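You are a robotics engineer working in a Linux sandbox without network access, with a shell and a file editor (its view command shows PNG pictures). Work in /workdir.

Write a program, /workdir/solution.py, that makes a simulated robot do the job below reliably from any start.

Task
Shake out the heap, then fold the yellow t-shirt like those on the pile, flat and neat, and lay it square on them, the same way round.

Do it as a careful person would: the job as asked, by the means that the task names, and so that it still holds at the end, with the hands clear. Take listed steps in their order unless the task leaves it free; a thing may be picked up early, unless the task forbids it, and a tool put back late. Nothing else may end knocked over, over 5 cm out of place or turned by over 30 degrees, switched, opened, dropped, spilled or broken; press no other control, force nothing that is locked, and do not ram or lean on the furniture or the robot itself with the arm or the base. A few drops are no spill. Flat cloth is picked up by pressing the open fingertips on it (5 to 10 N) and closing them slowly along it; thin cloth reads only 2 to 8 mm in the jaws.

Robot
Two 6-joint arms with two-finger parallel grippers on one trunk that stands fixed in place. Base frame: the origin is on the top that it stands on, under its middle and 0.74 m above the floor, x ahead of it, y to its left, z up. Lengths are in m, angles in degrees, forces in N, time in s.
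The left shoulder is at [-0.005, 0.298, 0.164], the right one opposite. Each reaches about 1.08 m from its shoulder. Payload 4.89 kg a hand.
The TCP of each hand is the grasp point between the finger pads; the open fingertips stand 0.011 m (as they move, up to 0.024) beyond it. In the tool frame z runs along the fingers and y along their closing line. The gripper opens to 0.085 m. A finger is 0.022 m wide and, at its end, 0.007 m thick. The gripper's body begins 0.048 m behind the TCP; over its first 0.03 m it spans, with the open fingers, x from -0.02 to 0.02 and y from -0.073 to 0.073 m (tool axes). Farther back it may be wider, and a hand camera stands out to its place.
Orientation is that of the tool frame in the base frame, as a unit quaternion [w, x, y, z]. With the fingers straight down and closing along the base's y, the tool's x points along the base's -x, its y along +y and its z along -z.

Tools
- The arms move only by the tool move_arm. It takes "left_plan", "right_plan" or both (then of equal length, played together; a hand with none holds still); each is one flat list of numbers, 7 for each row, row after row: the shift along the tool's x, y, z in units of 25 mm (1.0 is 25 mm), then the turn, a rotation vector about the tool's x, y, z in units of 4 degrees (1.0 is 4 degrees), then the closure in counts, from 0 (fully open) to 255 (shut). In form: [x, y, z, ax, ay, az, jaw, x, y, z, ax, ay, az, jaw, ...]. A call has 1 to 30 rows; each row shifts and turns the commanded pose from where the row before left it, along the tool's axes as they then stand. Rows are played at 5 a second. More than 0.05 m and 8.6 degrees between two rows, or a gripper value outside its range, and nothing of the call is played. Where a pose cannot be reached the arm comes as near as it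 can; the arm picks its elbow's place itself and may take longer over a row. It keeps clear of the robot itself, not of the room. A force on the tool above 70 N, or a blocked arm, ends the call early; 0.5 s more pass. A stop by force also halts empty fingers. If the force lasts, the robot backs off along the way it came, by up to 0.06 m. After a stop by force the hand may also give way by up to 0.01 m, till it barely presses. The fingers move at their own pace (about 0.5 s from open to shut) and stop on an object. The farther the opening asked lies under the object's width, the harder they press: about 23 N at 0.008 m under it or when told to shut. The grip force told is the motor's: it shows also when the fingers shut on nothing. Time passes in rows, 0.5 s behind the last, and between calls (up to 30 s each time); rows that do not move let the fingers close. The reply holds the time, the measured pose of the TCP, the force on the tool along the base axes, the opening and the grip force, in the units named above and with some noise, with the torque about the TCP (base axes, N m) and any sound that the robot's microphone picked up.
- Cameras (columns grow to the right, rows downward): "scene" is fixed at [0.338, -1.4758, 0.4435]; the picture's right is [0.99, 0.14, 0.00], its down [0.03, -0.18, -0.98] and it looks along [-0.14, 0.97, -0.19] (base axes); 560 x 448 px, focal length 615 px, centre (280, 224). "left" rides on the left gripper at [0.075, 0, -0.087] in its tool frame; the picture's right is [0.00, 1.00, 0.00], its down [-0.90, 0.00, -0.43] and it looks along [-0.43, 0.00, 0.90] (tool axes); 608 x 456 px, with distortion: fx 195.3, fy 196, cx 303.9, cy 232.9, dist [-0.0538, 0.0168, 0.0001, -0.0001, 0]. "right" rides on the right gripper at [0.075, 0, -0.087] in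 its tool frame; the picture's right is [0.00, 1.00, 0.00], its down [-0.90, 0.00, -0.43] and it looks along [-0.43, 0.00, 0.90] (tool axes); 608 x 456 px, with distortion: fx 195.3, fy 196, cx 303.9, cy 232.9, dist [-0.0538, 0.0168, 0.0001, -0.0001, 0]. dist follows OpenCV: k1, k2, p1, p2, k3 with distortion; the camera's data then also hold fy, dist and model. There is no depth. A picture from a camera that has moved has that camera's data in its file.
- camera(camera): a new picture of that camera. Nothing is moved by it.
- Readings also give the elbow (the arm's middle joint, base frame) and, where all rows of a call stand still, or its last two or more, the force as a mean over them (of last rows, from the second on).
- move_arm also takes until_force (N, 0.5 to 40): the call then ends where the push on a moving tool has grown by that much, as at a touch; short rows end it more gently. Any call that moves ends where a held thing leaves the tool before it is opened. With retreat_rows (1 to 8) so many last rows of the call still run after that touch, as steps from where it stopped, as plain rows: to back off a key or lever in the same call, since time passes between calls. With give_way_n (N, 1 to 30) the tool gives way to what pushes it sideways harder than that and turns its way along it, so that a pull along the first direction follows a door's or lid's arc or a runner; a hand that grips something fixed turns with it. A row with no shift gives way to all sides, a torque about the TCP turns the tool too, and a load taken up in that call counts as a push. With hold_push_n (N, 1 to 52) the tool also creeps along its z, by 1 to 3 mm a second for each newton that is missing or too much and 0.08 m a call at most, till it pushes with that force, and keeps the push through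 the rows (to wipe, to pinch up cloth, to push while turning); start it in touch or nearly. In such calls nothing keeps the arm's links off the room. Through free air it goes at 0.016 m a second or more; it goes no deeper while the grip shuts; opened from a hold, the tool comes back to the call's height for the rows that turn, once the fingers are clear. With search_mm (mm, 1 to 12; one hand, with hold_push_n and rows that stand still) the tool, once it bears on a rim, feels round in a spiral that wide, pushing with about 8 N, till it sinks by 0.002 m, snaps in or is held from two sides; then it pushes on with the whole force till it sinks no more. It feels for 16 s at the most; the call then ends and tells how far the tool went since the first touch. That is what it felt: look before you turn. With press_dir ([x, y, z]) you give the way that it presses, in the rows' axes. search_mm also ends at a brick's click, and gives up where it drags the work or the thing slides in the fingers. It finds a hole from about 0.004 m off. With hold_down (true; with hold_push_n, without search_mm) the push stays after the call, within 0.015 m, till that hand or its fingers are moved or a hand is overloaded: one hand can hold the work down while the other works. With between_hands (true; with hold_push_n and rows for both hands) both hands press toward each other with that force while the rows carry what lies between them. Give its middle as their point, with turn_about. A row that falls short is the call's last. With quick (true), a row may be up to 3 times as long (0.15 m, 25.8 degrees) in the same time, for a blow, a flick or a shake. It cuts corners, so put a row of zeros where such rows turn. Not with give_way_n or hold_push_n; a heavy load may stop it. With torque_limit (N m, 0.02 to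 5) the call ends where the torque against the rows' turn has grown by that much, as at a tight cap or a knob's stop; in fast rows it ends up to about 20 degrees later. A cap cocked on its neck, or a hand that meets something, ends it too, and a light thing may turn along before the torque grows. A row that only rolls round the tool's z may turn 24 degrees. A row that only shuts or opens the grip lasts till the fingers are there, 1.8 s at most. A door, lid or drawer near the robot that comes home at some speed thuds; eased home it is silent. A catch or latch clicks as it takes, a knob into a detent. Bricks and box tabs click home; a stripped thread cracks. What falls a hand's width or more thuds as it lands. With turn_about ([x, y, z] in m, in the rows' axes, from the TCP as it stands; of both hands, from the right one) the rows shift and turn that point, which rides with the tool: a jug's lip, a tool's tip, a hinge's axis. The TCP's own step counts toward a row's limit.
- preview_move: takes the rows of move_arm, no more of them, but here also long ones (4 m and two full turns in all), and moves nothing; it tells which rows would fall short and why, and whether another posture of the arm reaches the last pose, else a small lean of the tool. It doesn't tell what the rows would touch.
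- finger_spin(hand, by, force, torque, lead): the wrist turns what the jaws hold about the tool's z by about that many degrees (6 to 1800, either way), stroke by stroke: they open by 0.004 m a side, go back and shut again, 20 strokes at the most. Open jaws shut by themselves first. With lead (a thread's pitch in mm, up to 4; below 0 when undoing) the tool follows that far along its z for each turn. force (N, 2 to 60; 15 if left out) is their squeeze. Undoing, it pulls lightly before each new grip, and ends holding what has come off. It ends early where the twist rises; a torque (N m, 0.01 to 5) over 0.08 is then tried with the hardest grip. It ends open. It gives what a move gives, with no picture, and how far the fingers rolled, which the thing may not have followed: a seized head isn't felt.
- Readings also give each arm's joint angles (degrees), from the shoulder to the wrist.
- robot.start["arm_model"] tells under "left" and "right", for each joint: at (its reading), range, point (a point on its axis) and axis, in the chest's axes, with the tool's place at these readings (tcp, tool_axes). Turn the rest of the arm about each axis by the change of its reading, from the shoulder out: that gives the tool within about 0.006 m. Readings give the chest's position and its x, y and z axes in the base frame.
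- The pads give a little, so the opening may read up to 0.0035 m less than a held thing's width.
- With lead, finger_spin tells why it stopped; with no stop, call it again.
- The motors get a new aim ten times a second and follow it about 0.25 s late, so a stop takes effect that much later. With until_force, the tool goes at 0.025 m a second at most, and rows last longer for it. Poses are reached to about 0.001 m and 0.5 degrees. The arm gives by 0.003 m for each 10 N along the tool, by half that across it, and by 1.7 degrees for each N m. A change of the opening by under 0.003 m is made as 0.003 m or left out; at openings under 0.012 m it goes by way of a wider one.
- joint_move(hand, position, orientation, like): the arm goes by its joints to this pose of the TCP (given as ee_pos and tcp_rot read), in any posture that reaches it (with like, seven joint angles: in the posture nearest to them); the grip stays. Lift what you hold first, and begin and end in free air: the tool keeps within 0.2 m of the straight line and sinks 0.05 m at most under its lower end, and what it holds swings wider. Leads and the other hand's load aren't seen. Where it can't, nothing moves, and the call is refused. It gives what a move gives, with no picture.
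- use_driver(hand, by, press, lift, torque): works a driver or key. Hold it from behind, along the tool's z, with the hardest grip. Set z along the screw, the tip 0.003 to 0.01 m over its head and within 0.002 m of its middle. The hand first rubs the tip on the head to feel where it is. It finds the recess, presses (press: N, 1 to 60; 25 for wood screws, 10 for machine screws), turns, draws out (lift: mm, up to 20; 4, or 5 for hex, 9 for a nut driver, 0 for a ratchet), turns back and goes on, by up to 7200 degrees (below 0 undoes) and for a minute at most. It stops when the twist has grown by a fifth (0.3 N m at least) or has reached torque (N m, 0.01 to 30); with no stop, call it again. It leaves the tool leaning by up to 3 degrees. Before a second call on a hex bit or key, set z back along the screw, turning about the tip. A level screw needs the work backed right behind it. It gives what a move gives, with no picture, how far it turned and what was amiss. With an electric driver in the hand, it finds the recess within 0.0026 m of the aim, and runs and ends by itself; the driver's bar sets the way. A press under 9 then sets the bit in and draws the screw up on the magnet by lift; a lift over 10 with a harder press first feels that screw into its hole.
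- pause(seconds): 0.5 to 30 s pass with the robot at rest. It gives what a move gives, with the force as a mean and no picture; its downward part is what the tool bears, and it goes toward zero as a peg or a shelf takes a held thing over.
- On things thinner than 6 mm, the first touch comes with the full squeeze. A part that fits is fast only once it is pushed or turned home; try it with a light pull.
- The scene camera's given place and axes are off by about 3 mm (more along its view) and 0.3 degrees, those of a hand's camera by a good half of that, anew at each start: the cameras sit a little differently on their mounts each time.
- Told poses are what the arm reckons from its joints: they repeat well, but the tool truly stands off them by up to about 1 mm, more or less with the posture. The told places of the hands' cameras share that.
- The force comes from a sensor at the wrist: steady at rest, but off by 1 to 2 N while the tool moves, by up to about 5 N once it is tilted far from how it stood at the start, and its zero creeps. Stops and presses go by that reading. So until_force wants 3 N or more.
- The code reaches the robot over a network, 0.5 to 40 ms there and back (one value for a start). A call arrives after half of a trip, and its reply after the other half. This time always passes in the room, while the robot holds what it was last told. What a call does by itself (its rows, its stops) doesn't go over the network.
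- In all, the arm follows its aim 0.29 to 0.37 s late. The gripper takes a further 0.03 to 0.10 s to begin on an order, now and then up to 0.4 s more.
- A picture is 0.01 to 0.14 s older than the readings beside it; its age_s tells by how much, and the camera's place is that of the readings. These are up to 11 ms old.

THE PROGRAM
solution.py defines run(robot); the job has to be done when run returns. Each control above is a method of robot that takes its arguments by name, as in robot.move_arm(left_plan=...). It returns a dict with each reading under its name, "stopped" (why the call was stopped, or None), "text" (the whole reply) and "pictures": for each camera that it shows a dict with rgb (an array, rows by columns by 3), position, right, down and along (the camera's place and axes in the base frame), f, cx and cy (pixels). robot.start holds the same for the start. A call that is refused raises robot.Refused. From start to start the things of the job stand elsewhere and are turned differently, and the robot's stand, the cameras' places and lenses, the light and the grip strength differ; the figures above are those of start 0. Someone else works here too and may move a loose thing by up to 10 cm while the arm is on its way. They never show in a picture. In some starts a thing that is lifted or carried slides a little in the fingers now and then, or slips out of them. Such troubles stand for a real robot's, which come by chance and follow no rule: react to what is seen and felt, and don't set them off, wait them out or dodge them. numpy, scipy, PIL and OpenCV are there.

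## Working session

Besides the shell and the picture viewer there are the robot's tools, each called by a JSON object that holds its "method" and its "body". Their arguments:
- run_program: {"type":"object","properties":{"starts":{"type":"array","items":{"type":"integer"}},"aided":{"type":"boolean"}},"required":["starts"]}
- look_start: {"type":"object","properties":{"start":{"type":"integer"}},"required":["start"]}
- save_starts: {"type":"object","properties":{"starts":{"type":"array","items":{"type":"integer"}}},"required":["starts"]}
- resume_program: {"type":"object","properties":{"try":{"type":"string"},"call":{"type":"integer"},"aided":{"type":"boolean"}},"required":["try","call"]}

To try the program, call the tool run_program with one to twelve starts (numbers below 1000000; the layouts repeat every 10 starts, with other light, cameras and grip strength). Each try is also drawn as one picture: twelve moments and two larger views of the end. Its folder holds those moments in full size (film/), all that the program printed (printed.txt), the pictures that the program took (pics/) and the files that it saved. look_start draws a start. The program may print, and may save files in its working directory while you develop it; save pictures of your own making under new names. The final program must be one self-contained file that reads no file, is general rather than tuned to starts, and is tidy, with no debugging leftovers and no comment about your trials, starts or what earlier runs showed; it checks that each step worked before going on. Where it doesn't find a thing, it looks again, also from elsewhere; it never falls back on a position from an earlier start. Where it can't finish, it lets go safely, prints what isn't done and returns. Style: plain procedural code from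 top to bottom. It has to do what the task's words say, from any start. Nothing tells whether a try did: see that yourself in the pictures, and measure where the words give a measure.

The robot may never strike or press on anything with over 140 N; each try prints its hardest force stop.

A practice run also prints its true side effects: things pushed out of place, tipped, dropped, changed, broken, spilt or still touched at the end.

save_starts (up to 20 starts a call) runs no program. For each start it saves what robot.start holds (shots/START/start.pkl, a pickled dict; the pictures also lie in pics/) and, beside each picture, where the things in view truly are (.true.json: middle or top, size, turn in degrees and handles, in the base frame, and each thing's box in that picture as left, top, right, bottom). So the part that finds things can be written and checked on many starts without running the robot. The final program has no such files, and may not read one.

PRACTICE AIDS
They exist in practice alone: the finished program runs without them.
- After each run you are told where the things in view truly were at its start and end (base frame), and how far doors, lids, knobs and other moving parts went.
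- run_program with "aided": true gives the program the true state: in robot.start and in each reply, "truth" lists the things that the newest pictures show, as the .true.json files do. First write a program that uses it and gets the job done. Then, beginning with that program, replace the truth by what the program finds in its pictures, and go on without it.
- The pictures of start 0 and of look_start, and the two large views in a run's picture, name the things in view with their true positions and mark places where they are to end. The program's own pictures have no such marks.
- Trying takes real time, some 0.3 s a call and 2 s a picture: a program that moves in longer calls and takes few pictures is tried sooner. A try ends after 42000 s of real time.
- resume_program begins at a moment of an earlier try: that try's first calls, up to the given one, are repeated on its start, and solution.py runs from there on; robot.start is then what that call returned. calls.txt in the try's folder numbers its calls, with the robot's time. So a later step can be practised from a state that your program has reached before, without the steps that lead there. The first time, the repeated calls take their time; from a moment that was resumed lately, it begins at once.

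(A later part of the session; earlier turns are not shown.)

View /tmp/m_scene.png

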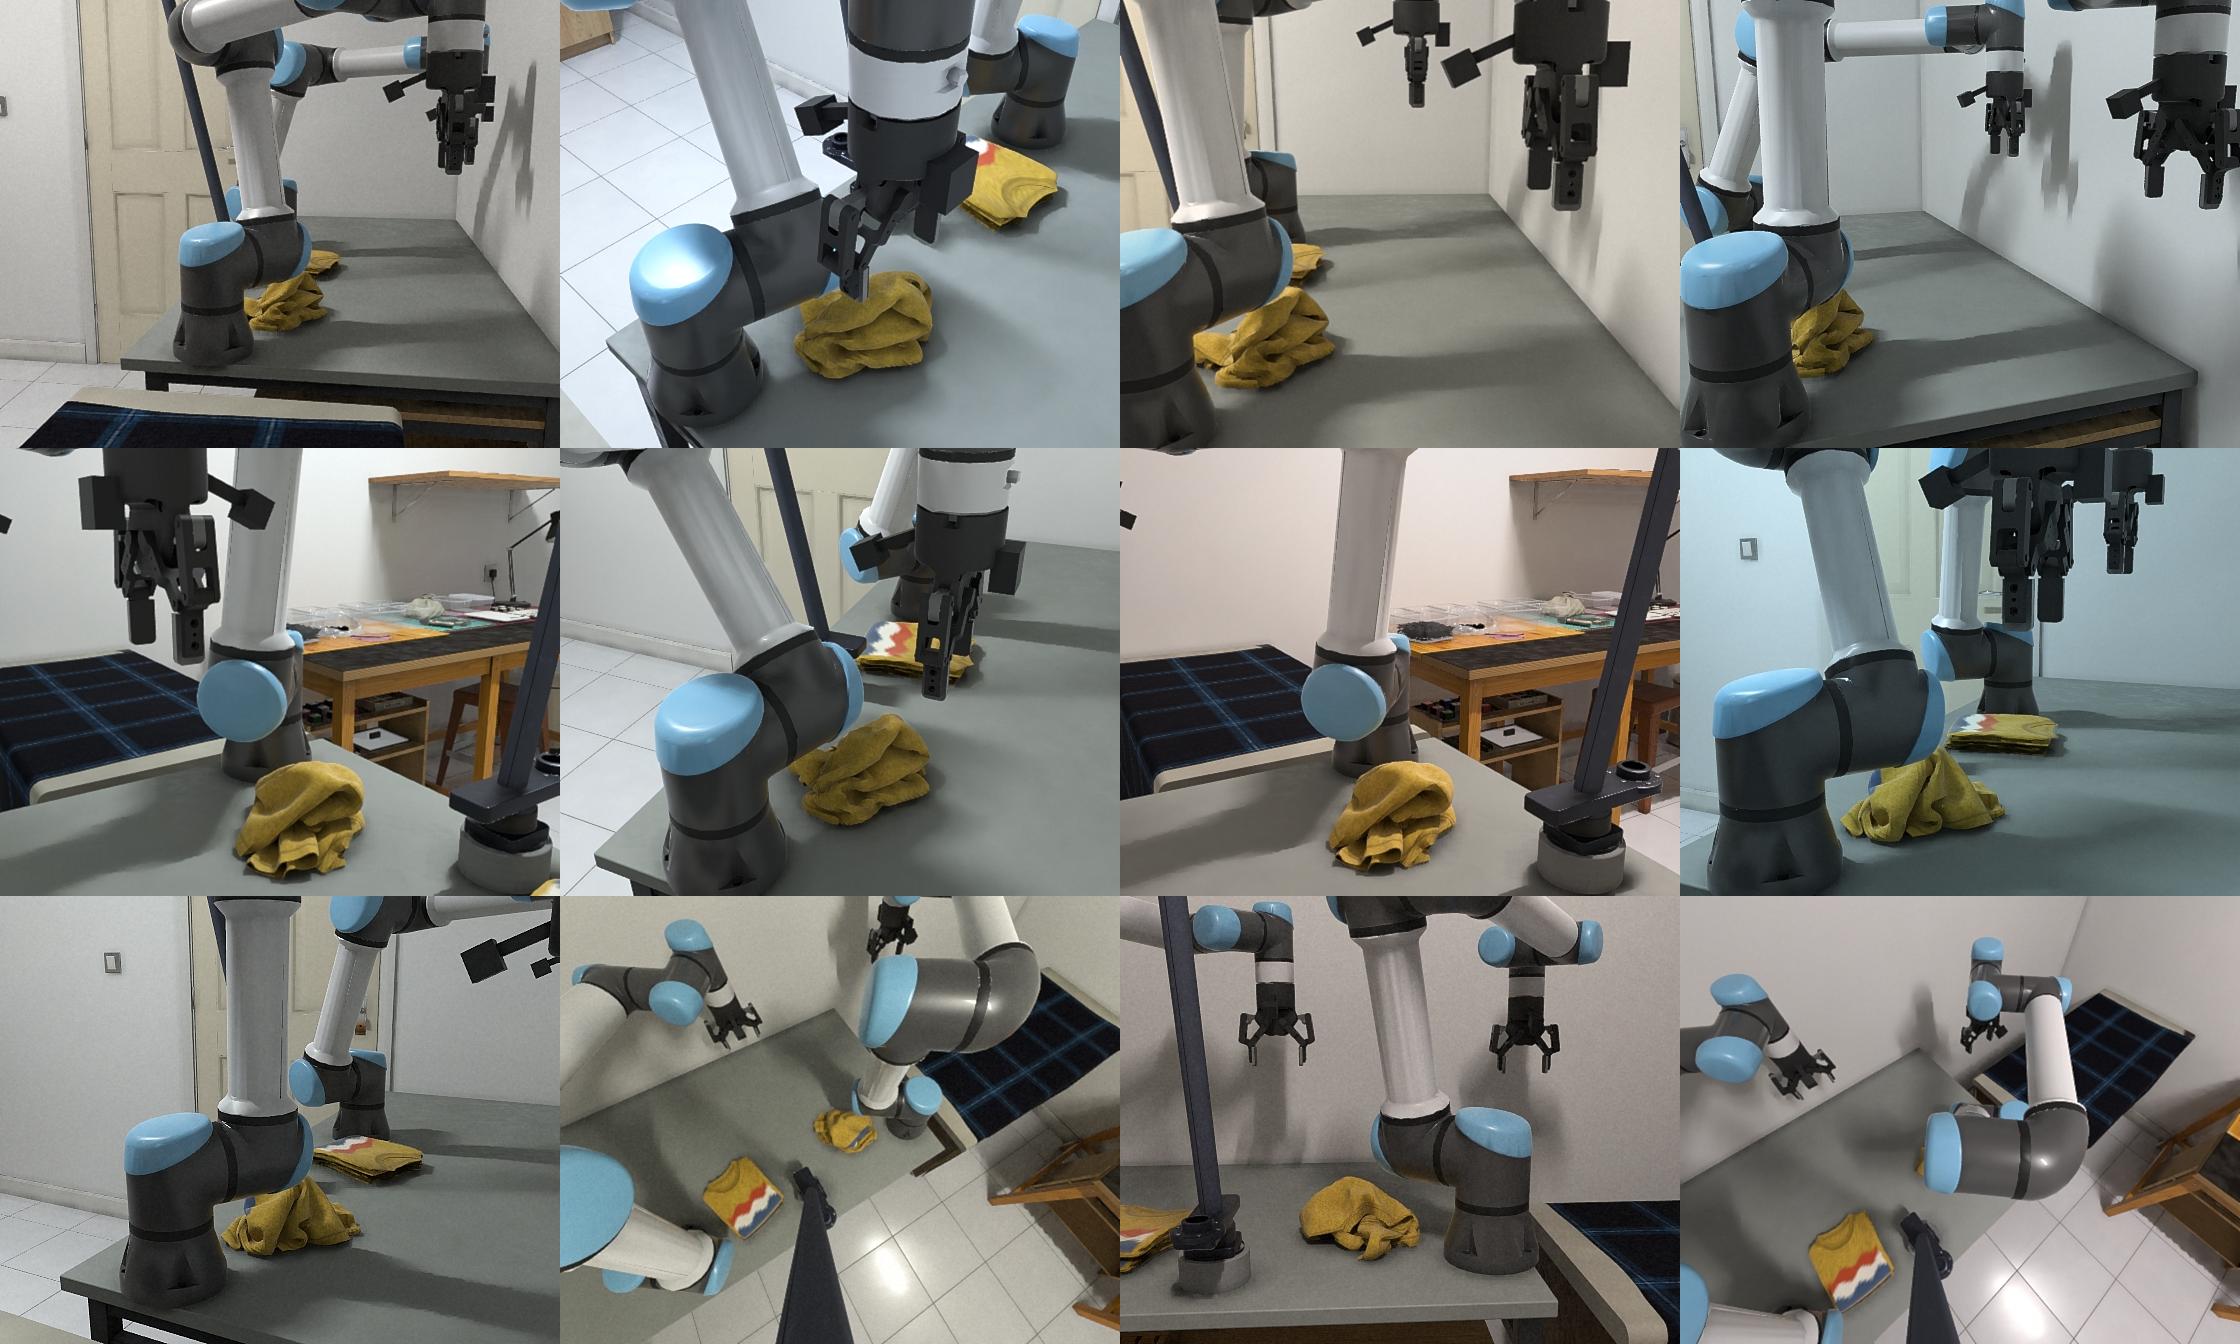

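View /tmp/m_left.png

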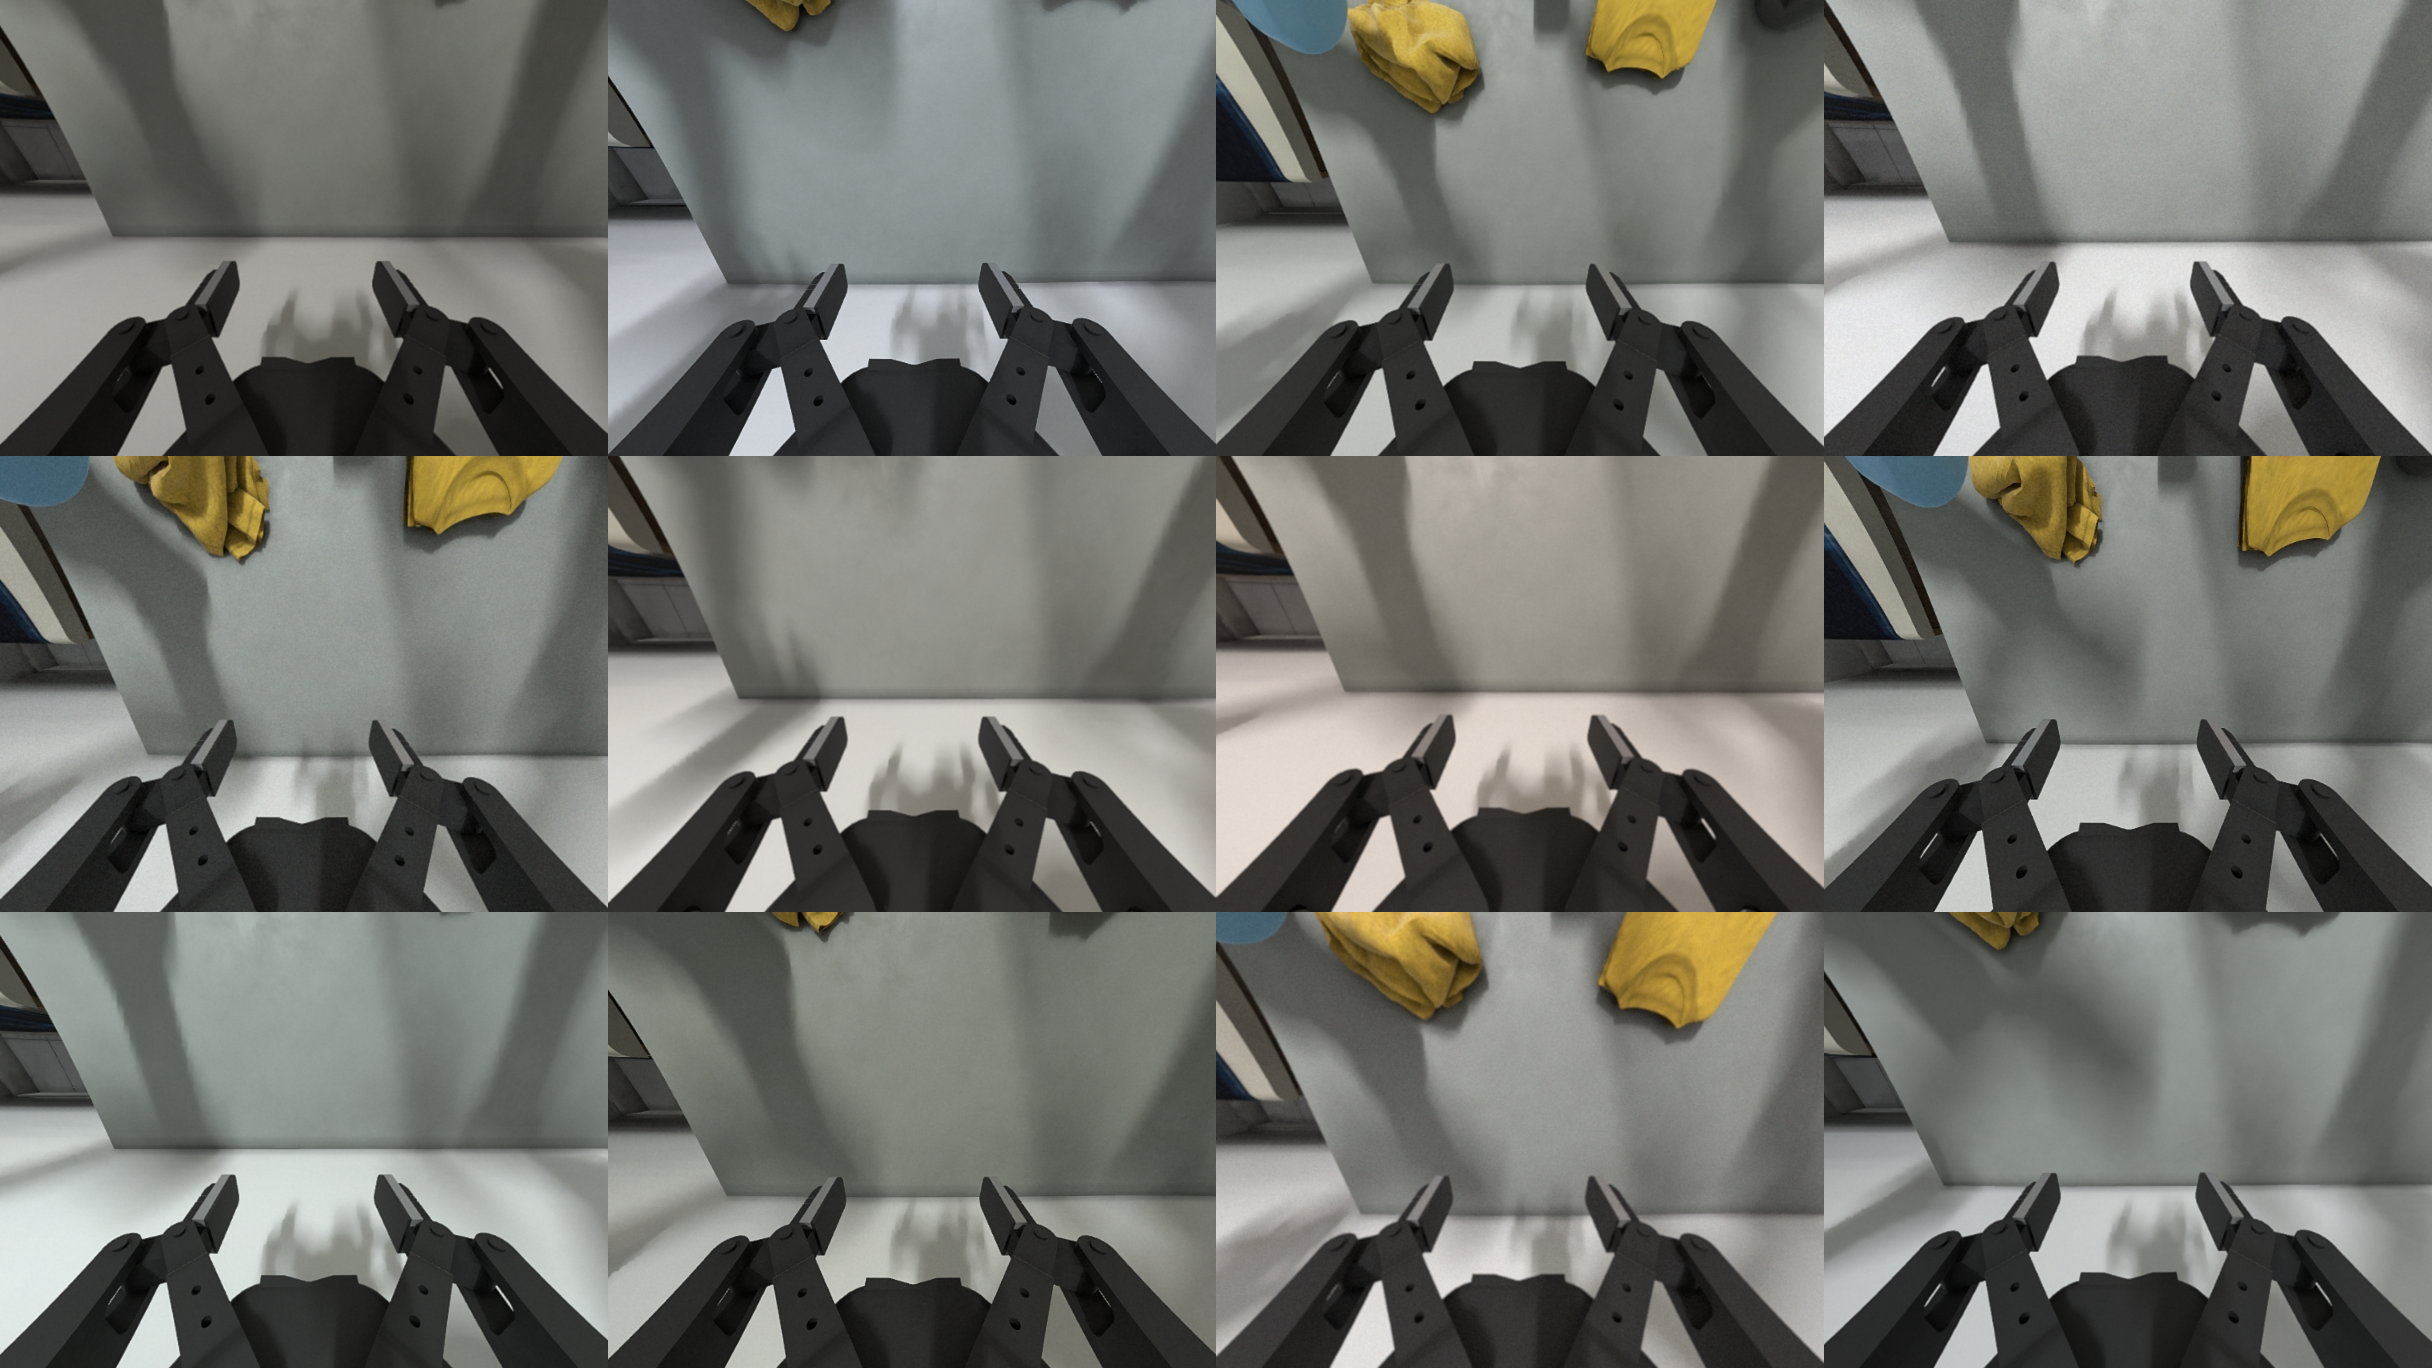

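View /tmp/m_right.png

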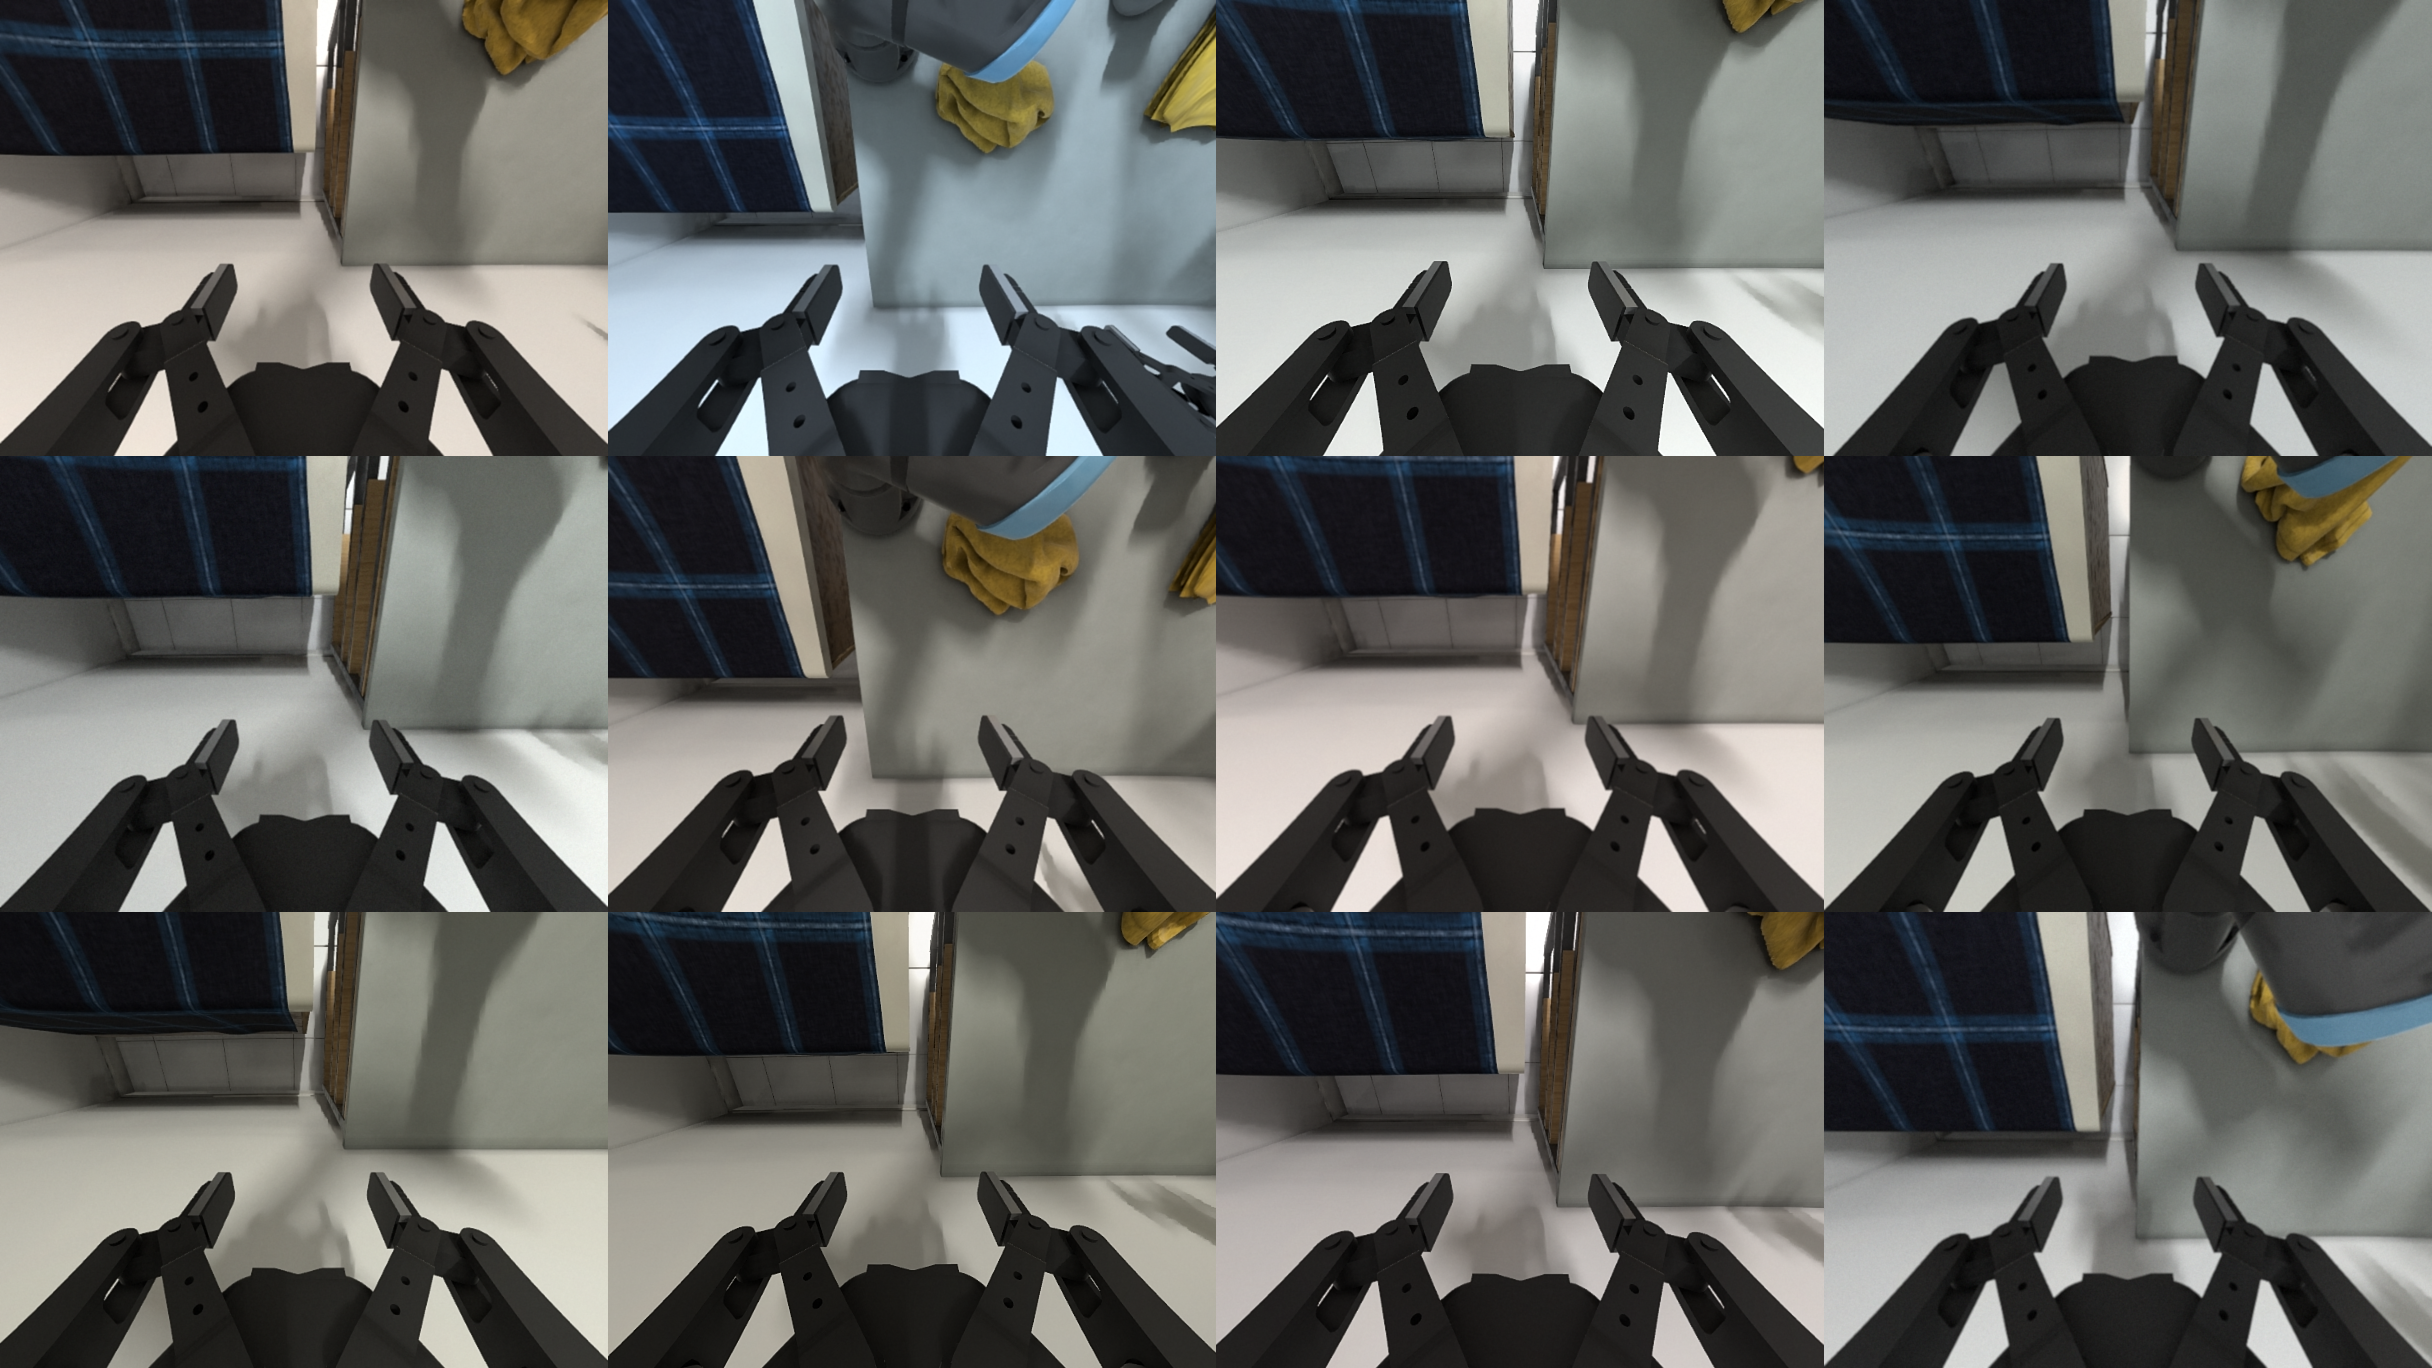

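```bash
mkdir -p /workdir/dev && cd /workdir && cat > dev/base.py <<'EOF'
import time, pickle, os
import numpy as np, cv2
from scipy.spatial.transform import Rotation as Rot

HANDS = ('left', 'right')
S = {}

def quat_to_R(q):
    return Rot.from_quat([q[1], q[2], q[3], q[0]]).as_matrix()

def down(yaw=0.0, pitch=0.0, roll=0.0):
    R0 = np.diag([-1.0, 1.0, -1.0])
    return Rot.from_euler('z', yaw, degrees=True).as_matrix() @ R0 @ Rot.from_euler('yx', [pitch, roll], degrees=True).as_matrix()

def note(r):
    S['r'] = r
    return r

def pose(h):
    r = S['r']
    return np.array(r[h + '_ee_pos'], float), quat_to_R(r[h + '_tcp_rot'])

def init(robot):
    S['robot'] = robot
    note(robot.start)
    S['jaw'] = {h: (0 if robot.start[h + '_opening'] > 0.08 else 255 if robot.start[h + '_opening'] < 0.015 else int(255 * (1 - robot.start[h + '_opening'] / 0.085))) for h in HANDS}
    S['n'] = 0

def show(tag=''):
    r = S['r']
    print(tag, 't=%.1f' % r['clock'], 'stop', r['stopped'])
    for h in HANDS:
        print('    ', h, r[h + '_ee_pos'], 'q', r[h + '_tcp_rot'], 'F', r[h + '_contact_force'], 'open', r[h + '_opening'], r[h + '_grip_force'], 'J', r[h + '_joint angles'])

def rows_of(h, poses, jaws):
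    p, R = pose(h)
    out = []
    for (p2, R2), j in zip(poses, jaws):
        out += list(R.T @ (p2 - p) / 0.025) + list(np.degrees(Rot.from_matrix(R.T @ R2).as_rotvec()) / 4) + [j]
        p, R = p2, R2
    return [float(v) for v in out]

def line(a, b, n):
    rv = Rot.from_matrix(a[1].T @ b[1]).as_rotvec()
    return [(a[0] + (b[0] - a[0]) * t, a[1] @ Rot.from_rotvec(rv * t).as_matrix()) for t in np.arange(1, n + 1) / n]

def play(paths, jaws=None, **kw):
    n = len(next(iter(paths.values())))
    jaws = jaws or {}
    for i in range(0, n, 30):
        args = {}
        for h, P in paths.items():
            J = jaws.get(h, [S['jaw'][h]] * n)
            args[h + '_plan'] = rows_of(h, P[i:i + 30], J[i:i + 30])
            S['jaw'][h] = J[i:i + 30][-1]
        r = note(S['robot'].move_arm(**args, **kw))
        if r['stopped']:
            print('STOPPED', r['stopped'])
            break
    return r

def go(step=0.045, turn=8.0, jaw=None, **kw):
    goals = {h: kw.pop(h) for h in HANDS if h in kw}
    n = 1
    for h, (p, R) in list(goals.items()):
        p0, R0 = pose(h)
        R = R0 if R is None else R
        goals[h] = (np.array(p, float), R)
        n = max(n, int(np.ceil(np.linalg.norm(goals[h][0] - p0) / step)), int(np.ceil(np.degrees(Rot.from_matrix(R0.T @ R).magnitude()) / turn)))
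    jaws = {h: [j] * n for h, j in (jaw or {}).items()}
    return play({h: line(pose(h), g, n) for h, g in goals.items()}, jaws, **kw)

def snap(cam, name=None):
    r = note(S['robot'].camera(camera=cam))
    pic = r['pictures'][cam]
    S['n'] += 1
    pickle.dump({'pic': pic, 'r': {k: v for k, v in r.items() if k != 'pictures'}}, open('snap_%s.pkl' % (name or '%03d_%s' % (S['n'], cam)), 'wb'))
    return pic
EOF
cat > dev/e1.py <<'EOF'
def run(robot):
    init(robot)
    print(os.getcwd(), os.listdir('.'))
    t=time.time()
    go(left=([0.35, 0.1, 0.40], down(0, 20)))
    show('a'); print(time.time()-t, S['r']['text'], S['r'].keys(), S['r']['pictures'].keys())
    snap('left'); print(time.time()-t, S['r']['text'], S['r'].keys())
    go(left=([0.28, 0.15, 0.20], down(0, 25)))
    show('b'); print(time.time()-t)
    snap('left'); print(time.time()-t)
    go(left=([0.28, 0.0, 0.20], down(0, 25)))
    snap('left')
    go(left=([0.35, -0.15, 0.25], down(0, 25)))
    snap('left')
    go(left=([0.42, 0.3, 0.45], down(0, 20)))
    show('c'); print(time.time()-t)
    snap('left')
    print(S['r'].get('truth'))
EOF
cat dev/base.py dev/e1.py > solution.py
```

```text
(no output)
```

{"method": "run_program", "body": {"starts": [0], "aided": true}}

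```text
start 0: the program crashed; ended at 2 s after 2 calls; force stops 0; side effects: none; picture: runs/002_start0/film.png
truly, at the start (base frame, m): yellow t-shirt middle [0.166, -0.209, 0.03], its own corners (two of the hem, then the upper outer ends) [[0.203, -0.225, 0.001], [0.151, -0.228, 0.001], [0.053, -0.229, 0.001], [0.206, -0.15, 0.001]], the middle of its top edge [0.147, -0.223, 0.046], 20% lying open
truly, at the end (base frame, m): yellow t-shirt middle [0.166, -0.209, 0.03], its own corners (two of the hem, then the upper outer ends) [[0.203, -0.225, 0.001], [0.151, -0.228, 0.001], [0.053, -0.229, 0.001], [0.206, -0.15, 0.001]], the middle of its top edge [0.147, -0.223, 0.046], 20% lying open; folded yellow t-shirt middle [0.151, 0.176, 0.031], turned -105.0 degrees; folded yellow t-shirt middle [0.149, 0.179, 0.01], turned -107.0 degrees
/workdir/runs/002_start0 ['.link', 'solution.py', 'printed.txt', 'pics']
a t=1.9 stop None
     left [0.3498, 0.1012, 0.4] q [-0.172, -0.001, 0.985, -0.003] F [-1.3, 0.1, 1.6] open 0.0852 0.1 J [24.6, -1.5, 0.0, 81.3, 61.8, 81.6, 23.4]
     right [0.4498, -0.5856, 0.3683] q [0.0, -0.001, 1.0, 0.0] F [0.0, 0.1, 0.0] open 0.0852 0.0 J [-41.5, -12.1, 0.0, 97.6, 85.5, 90.0, -41.5]
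4.67367696762085 clock: 1.9
left_ee_pos: [0.3498, 0.1012, 0.4]
left_tcp_rot: [-0.172, -0.001, 0.985, -0.003]
left_contact_force: [-1.3, 0.1, 1.6]
left_torque: [-0.02, -0.27, -0.02]
left_opening: 0.0852
left_grip_force: 0.1
left_joint angles: [24.6, -1.5, 0.0, 81.3, 61.8, 81.6, 23.4]
left_elbow: [0.047, 0.418, 0.589]
right_ee_pos: [0.4498, -0.5856, 0.3683]
right_tcp_rot: [0.0, -0.001, 1.0, 0.0]
right_contact_force: [0.0, 0.1, 0.0]
right_torque: [-0.02, 0.01, 0.0]
right_opening: 0.0852
right_grip_force: 0.0
right_joint angles: [-41.5, -12.1, 0.0, 97.6, 85.5, 90.0, -41.5]
right_elbow: [-0.0021, -0.356, 0.5798]
left joints allow a turn about the tool's z of: [190.0, -150.0]
chest position: [-0.0, 0.0001, 0.164]
chest axes: [[1.0, 0.0, 0.0], [0.0, 1.0, 0.0], [0.0, 0.0, 1.0]] dict_keys(['stopped', 'text', 'clock', 'left_ee_pos', 'left_tcp_rot', 'left_contact_force', 'left_torque', 'left_opening', 'left_grip_force', 'left_joint angles', 'left_elbow', 'right_ee_pos', 'right_tcp_rot', 'right_contact_force', 'right_torque', 'right_opening', 'right_grip_force', 'right_joint angles', 'right_elbow', "left joints allow a turn about the tool's z of", 'chest position', 'chest axes', 'truth', 'pictures']) dict_keys([])
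6.217243671417236 taken dict_keys(['stopped', 'text', 'taken', 'truth', 'pictures'])
Traceback (most recent call last):
  File "solution.py", line 86, in run
    go(left=([0.28, 0.15, 0.20], down(0, 25)))
    ~~^^^^^^^^^^^^^^^^^^^^^^^^^^^^^^^^^^^^^^^^
  File "solution.py", line 66, in go
    p0, R0 = pose(h)
             ~~~~^^^
  File "solution.py", line 21, in pose
    return np.array(r[h + '_ee_pos'], float), quat_to_R(r[h + '_tcp_rot'])
                    ~^^^^^^^^^^^^^^^
KeyError: 'left_ee_pos'
```

```bash
cd /workdir && python3 - <<'EOF'
s=open('dev/base.py').read()
s=s.replace("""    r = note(S['robot'].camera(camera=cam))
    pic = r['pictures'][cam]
""","""    rr = S['robot'].camera(camera=cam)
    pic = rr['pictures'][cam]
    r = dict(S['r'])
    if 'truth' in rr: r['truth'] = S['truth'] = rr['truth']
""")
open('dev/base.py','w').write(s)
s=open('dev/e1.py').read()
s=s.replace("print(S['r'].get('truth'))","print(S.get('truth'))").replace(", S['r']['text'], S['r'].keys(), S['r']['pictures'].keys()","").replace(", S['r']['text'], S['r'].keys()","")
open('dev/e1.py','w').write(s)
EOF
cat dev/base.py dev/e1.py > solution.py
```

```text
(no output)
```

{"method": "run_program", "body": {"starts": [0], "aided": true}}

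```text
start 0: the program ran to its end; ended at 10 s after 10 calls; force stops 0; side effects: none; picture: runs/003_start0/film.png
truly, at the start (base frame, m): yellow t-shirt middle [0.166, -0.209, 0.03], its own corners (two of the hem, then the upper outer ends) [[0.203, -0.225, 0.001], [0.151, -0.228, 0.001], [0.053, -0.229, 0.001], [0.206, -0.15, 0.001]], the middle of its top edge [0.147, -0.223, 0.046], 20% lying open
truly, at the end (base frame, m): yellow t-shirt middle [0.166, -0.209, 0.03], its own corners (two of the hem, then the upper outer ends) [[0.203, -0.225, 0.001], [0.151, -0.228, 0.001], [0.053, -0.229, 0.001], [0.206, -0.15, 0.001]], the middle of its top edge [0.147, -0.223, 0.046], 20% lying open
/workdir/runs/003_start0 ['.link', 'solution.py', 'printed.txt', 'pics']
a t=2.0 stop None
     left [0.3496, 0.1011, 0.4005] q [-0.171, -0.002, 0.985, 0.0] F [-1.4, 0.3, 1.5] open 0.0852 0.1 J [24.8, -1.4, 0.0, 81.1, 61.7, 81.9, 23.6]
     right [0.4499, -0.5856, 0.3683] q [0.0, -0.001, 1.0, 0.0] F [-0.1, 0.1, 0.3] open 0.0852 0.0 J [-41.5, -12.1, 0.0, 97.6, 85.5, 90.0, -41.5]
4.4517035484313965
5.962469100952148
b t=3.6 stop None
     left [0.2796, 0.1499, 0.1995] q [-0.221, 0.002, 0.975, -0.002] F [-1.9, 0.3, 1.4] open 0.0852 0.0 J [21.3, -8.5, 0.0, 117.3, 84.8, 80.9, 19.1]
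     right [0.4498, -0.5856, 0.3683] q [0.0, -0.001, 1.0, 0.0] F [0.0, 0.0, -0.3] open 0.0852 0.1 J [-41.5, -12.1, 0.0, 97.6, 85.5, 90.0, -41.5]
9.756670951843262
11.006284236907959
c t=9.5 stop None
     left [0.4192, 0.3011, 0.448] q [-0.178, -0.003, 0.984, -0.005] F [-1.8, -0.3, 1.0] open 0.0852 0.0 J [-2.3, -3.7, 0.0, 75.6, 51.5, 90.2, -1.9]
     right [0.4499, -0.5855, 0.3684] q [0.0, -0.001, 1.0, 0.0] F [0.0, 0.0, 0.4] open 0.0852 0.1 J [-41.5, -12.1, 0.0, 97.6, 85.5, 90.0, -41.5]
29.157856941223145
[{'name': 'yellow t-shirt', 'centre': [0.166, -0.209, 0.03], 'corners': [[0.17, -0.314, 0.003], [0.258, -0.208, 0.007], [0.193, -0.104, 0.03], [0.043, -0.23, 0.023]], 'top_z': 0.097, 'own_corners': [[0.203, -0.225, 0.001], [0.151, -0.228, 0.001], [0.053, -0.229, 0.001], [0.206, -0.15, 0.001]], 'lies_open': 0.2, 'neck': [0.147, -0.223, 0.046]}]
```

```bash
cd /workdir; ls -R runs/003_start0; cat runs/003_start0/calls.txt | cut -c1-300; cat > dev/mont.py <<'EOF'
import sys, glob
from PIL import Image, ImageDraw
out=sys.argv[1]; cols=int(sys.argv[2]); sc=float(sys.argv[3]); fs=sys.argv[4:]
ims=[Image.open(f).convert('RGB') for f in fs]
ims=[i.resize((int(i.width*sc),int(i.height*sc)),Image.LANCZOS) for i in ims]
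w=max(i.width for i in ims);h=max(i.height for i in ims)
M=Image.new('RGB',(w*cols,h*((len(ims)+cols-1)//cols)))
for k,(im,f) in enumerate(zip(ims,fs)):
    ImageDraw.Draw(im).text((3,3),f.split('/')[-1],fill=(255,0,255))
    M.paste(im,((k%cols)*w,(k//cols)*h))
M.save(out)
EOF
python3 dev/mont.py /tmp/a.png 3 1.0 runs/003_start0/pics/*left.png
```

```text
runs/003_start0:
calls.txt
film
film.png
pics
printed.txt
snap_001_left.pkl
snap_002_left.pkl
snap_003_left.pkl
snap_004_left.pkl
snap_005_left.pkl
solution.py

runs/003_start0/film:
00_0s.png
01_0s.png
02_0s.png
03_5s.png
04_5s.png
05_5s.png
06_5s.png
07_5s.png
08_5s.png
09_10s.png
10_10s.png
11_10s.png

runs/003_start0/pics:
000_left.json
000_left.png
000_right.json
000_right.png
000_scene.json
000_scene.png
002_left.json
002_left.png
004_left.json
004_left.png
007_left.json
007_left.png
009_left.json
009_left.png
011_left.json
011_left.png
1 2.0 s move_arm
2 2.0 s camera
3 3.6 s move_arm
4 3.6 s camera
5 5.1 s move_arm
6 5.1 s camera
7 6.5 s move_arm
8 6.5 s camera
9 9.5 s move_arm
10 9.6 s camera
```

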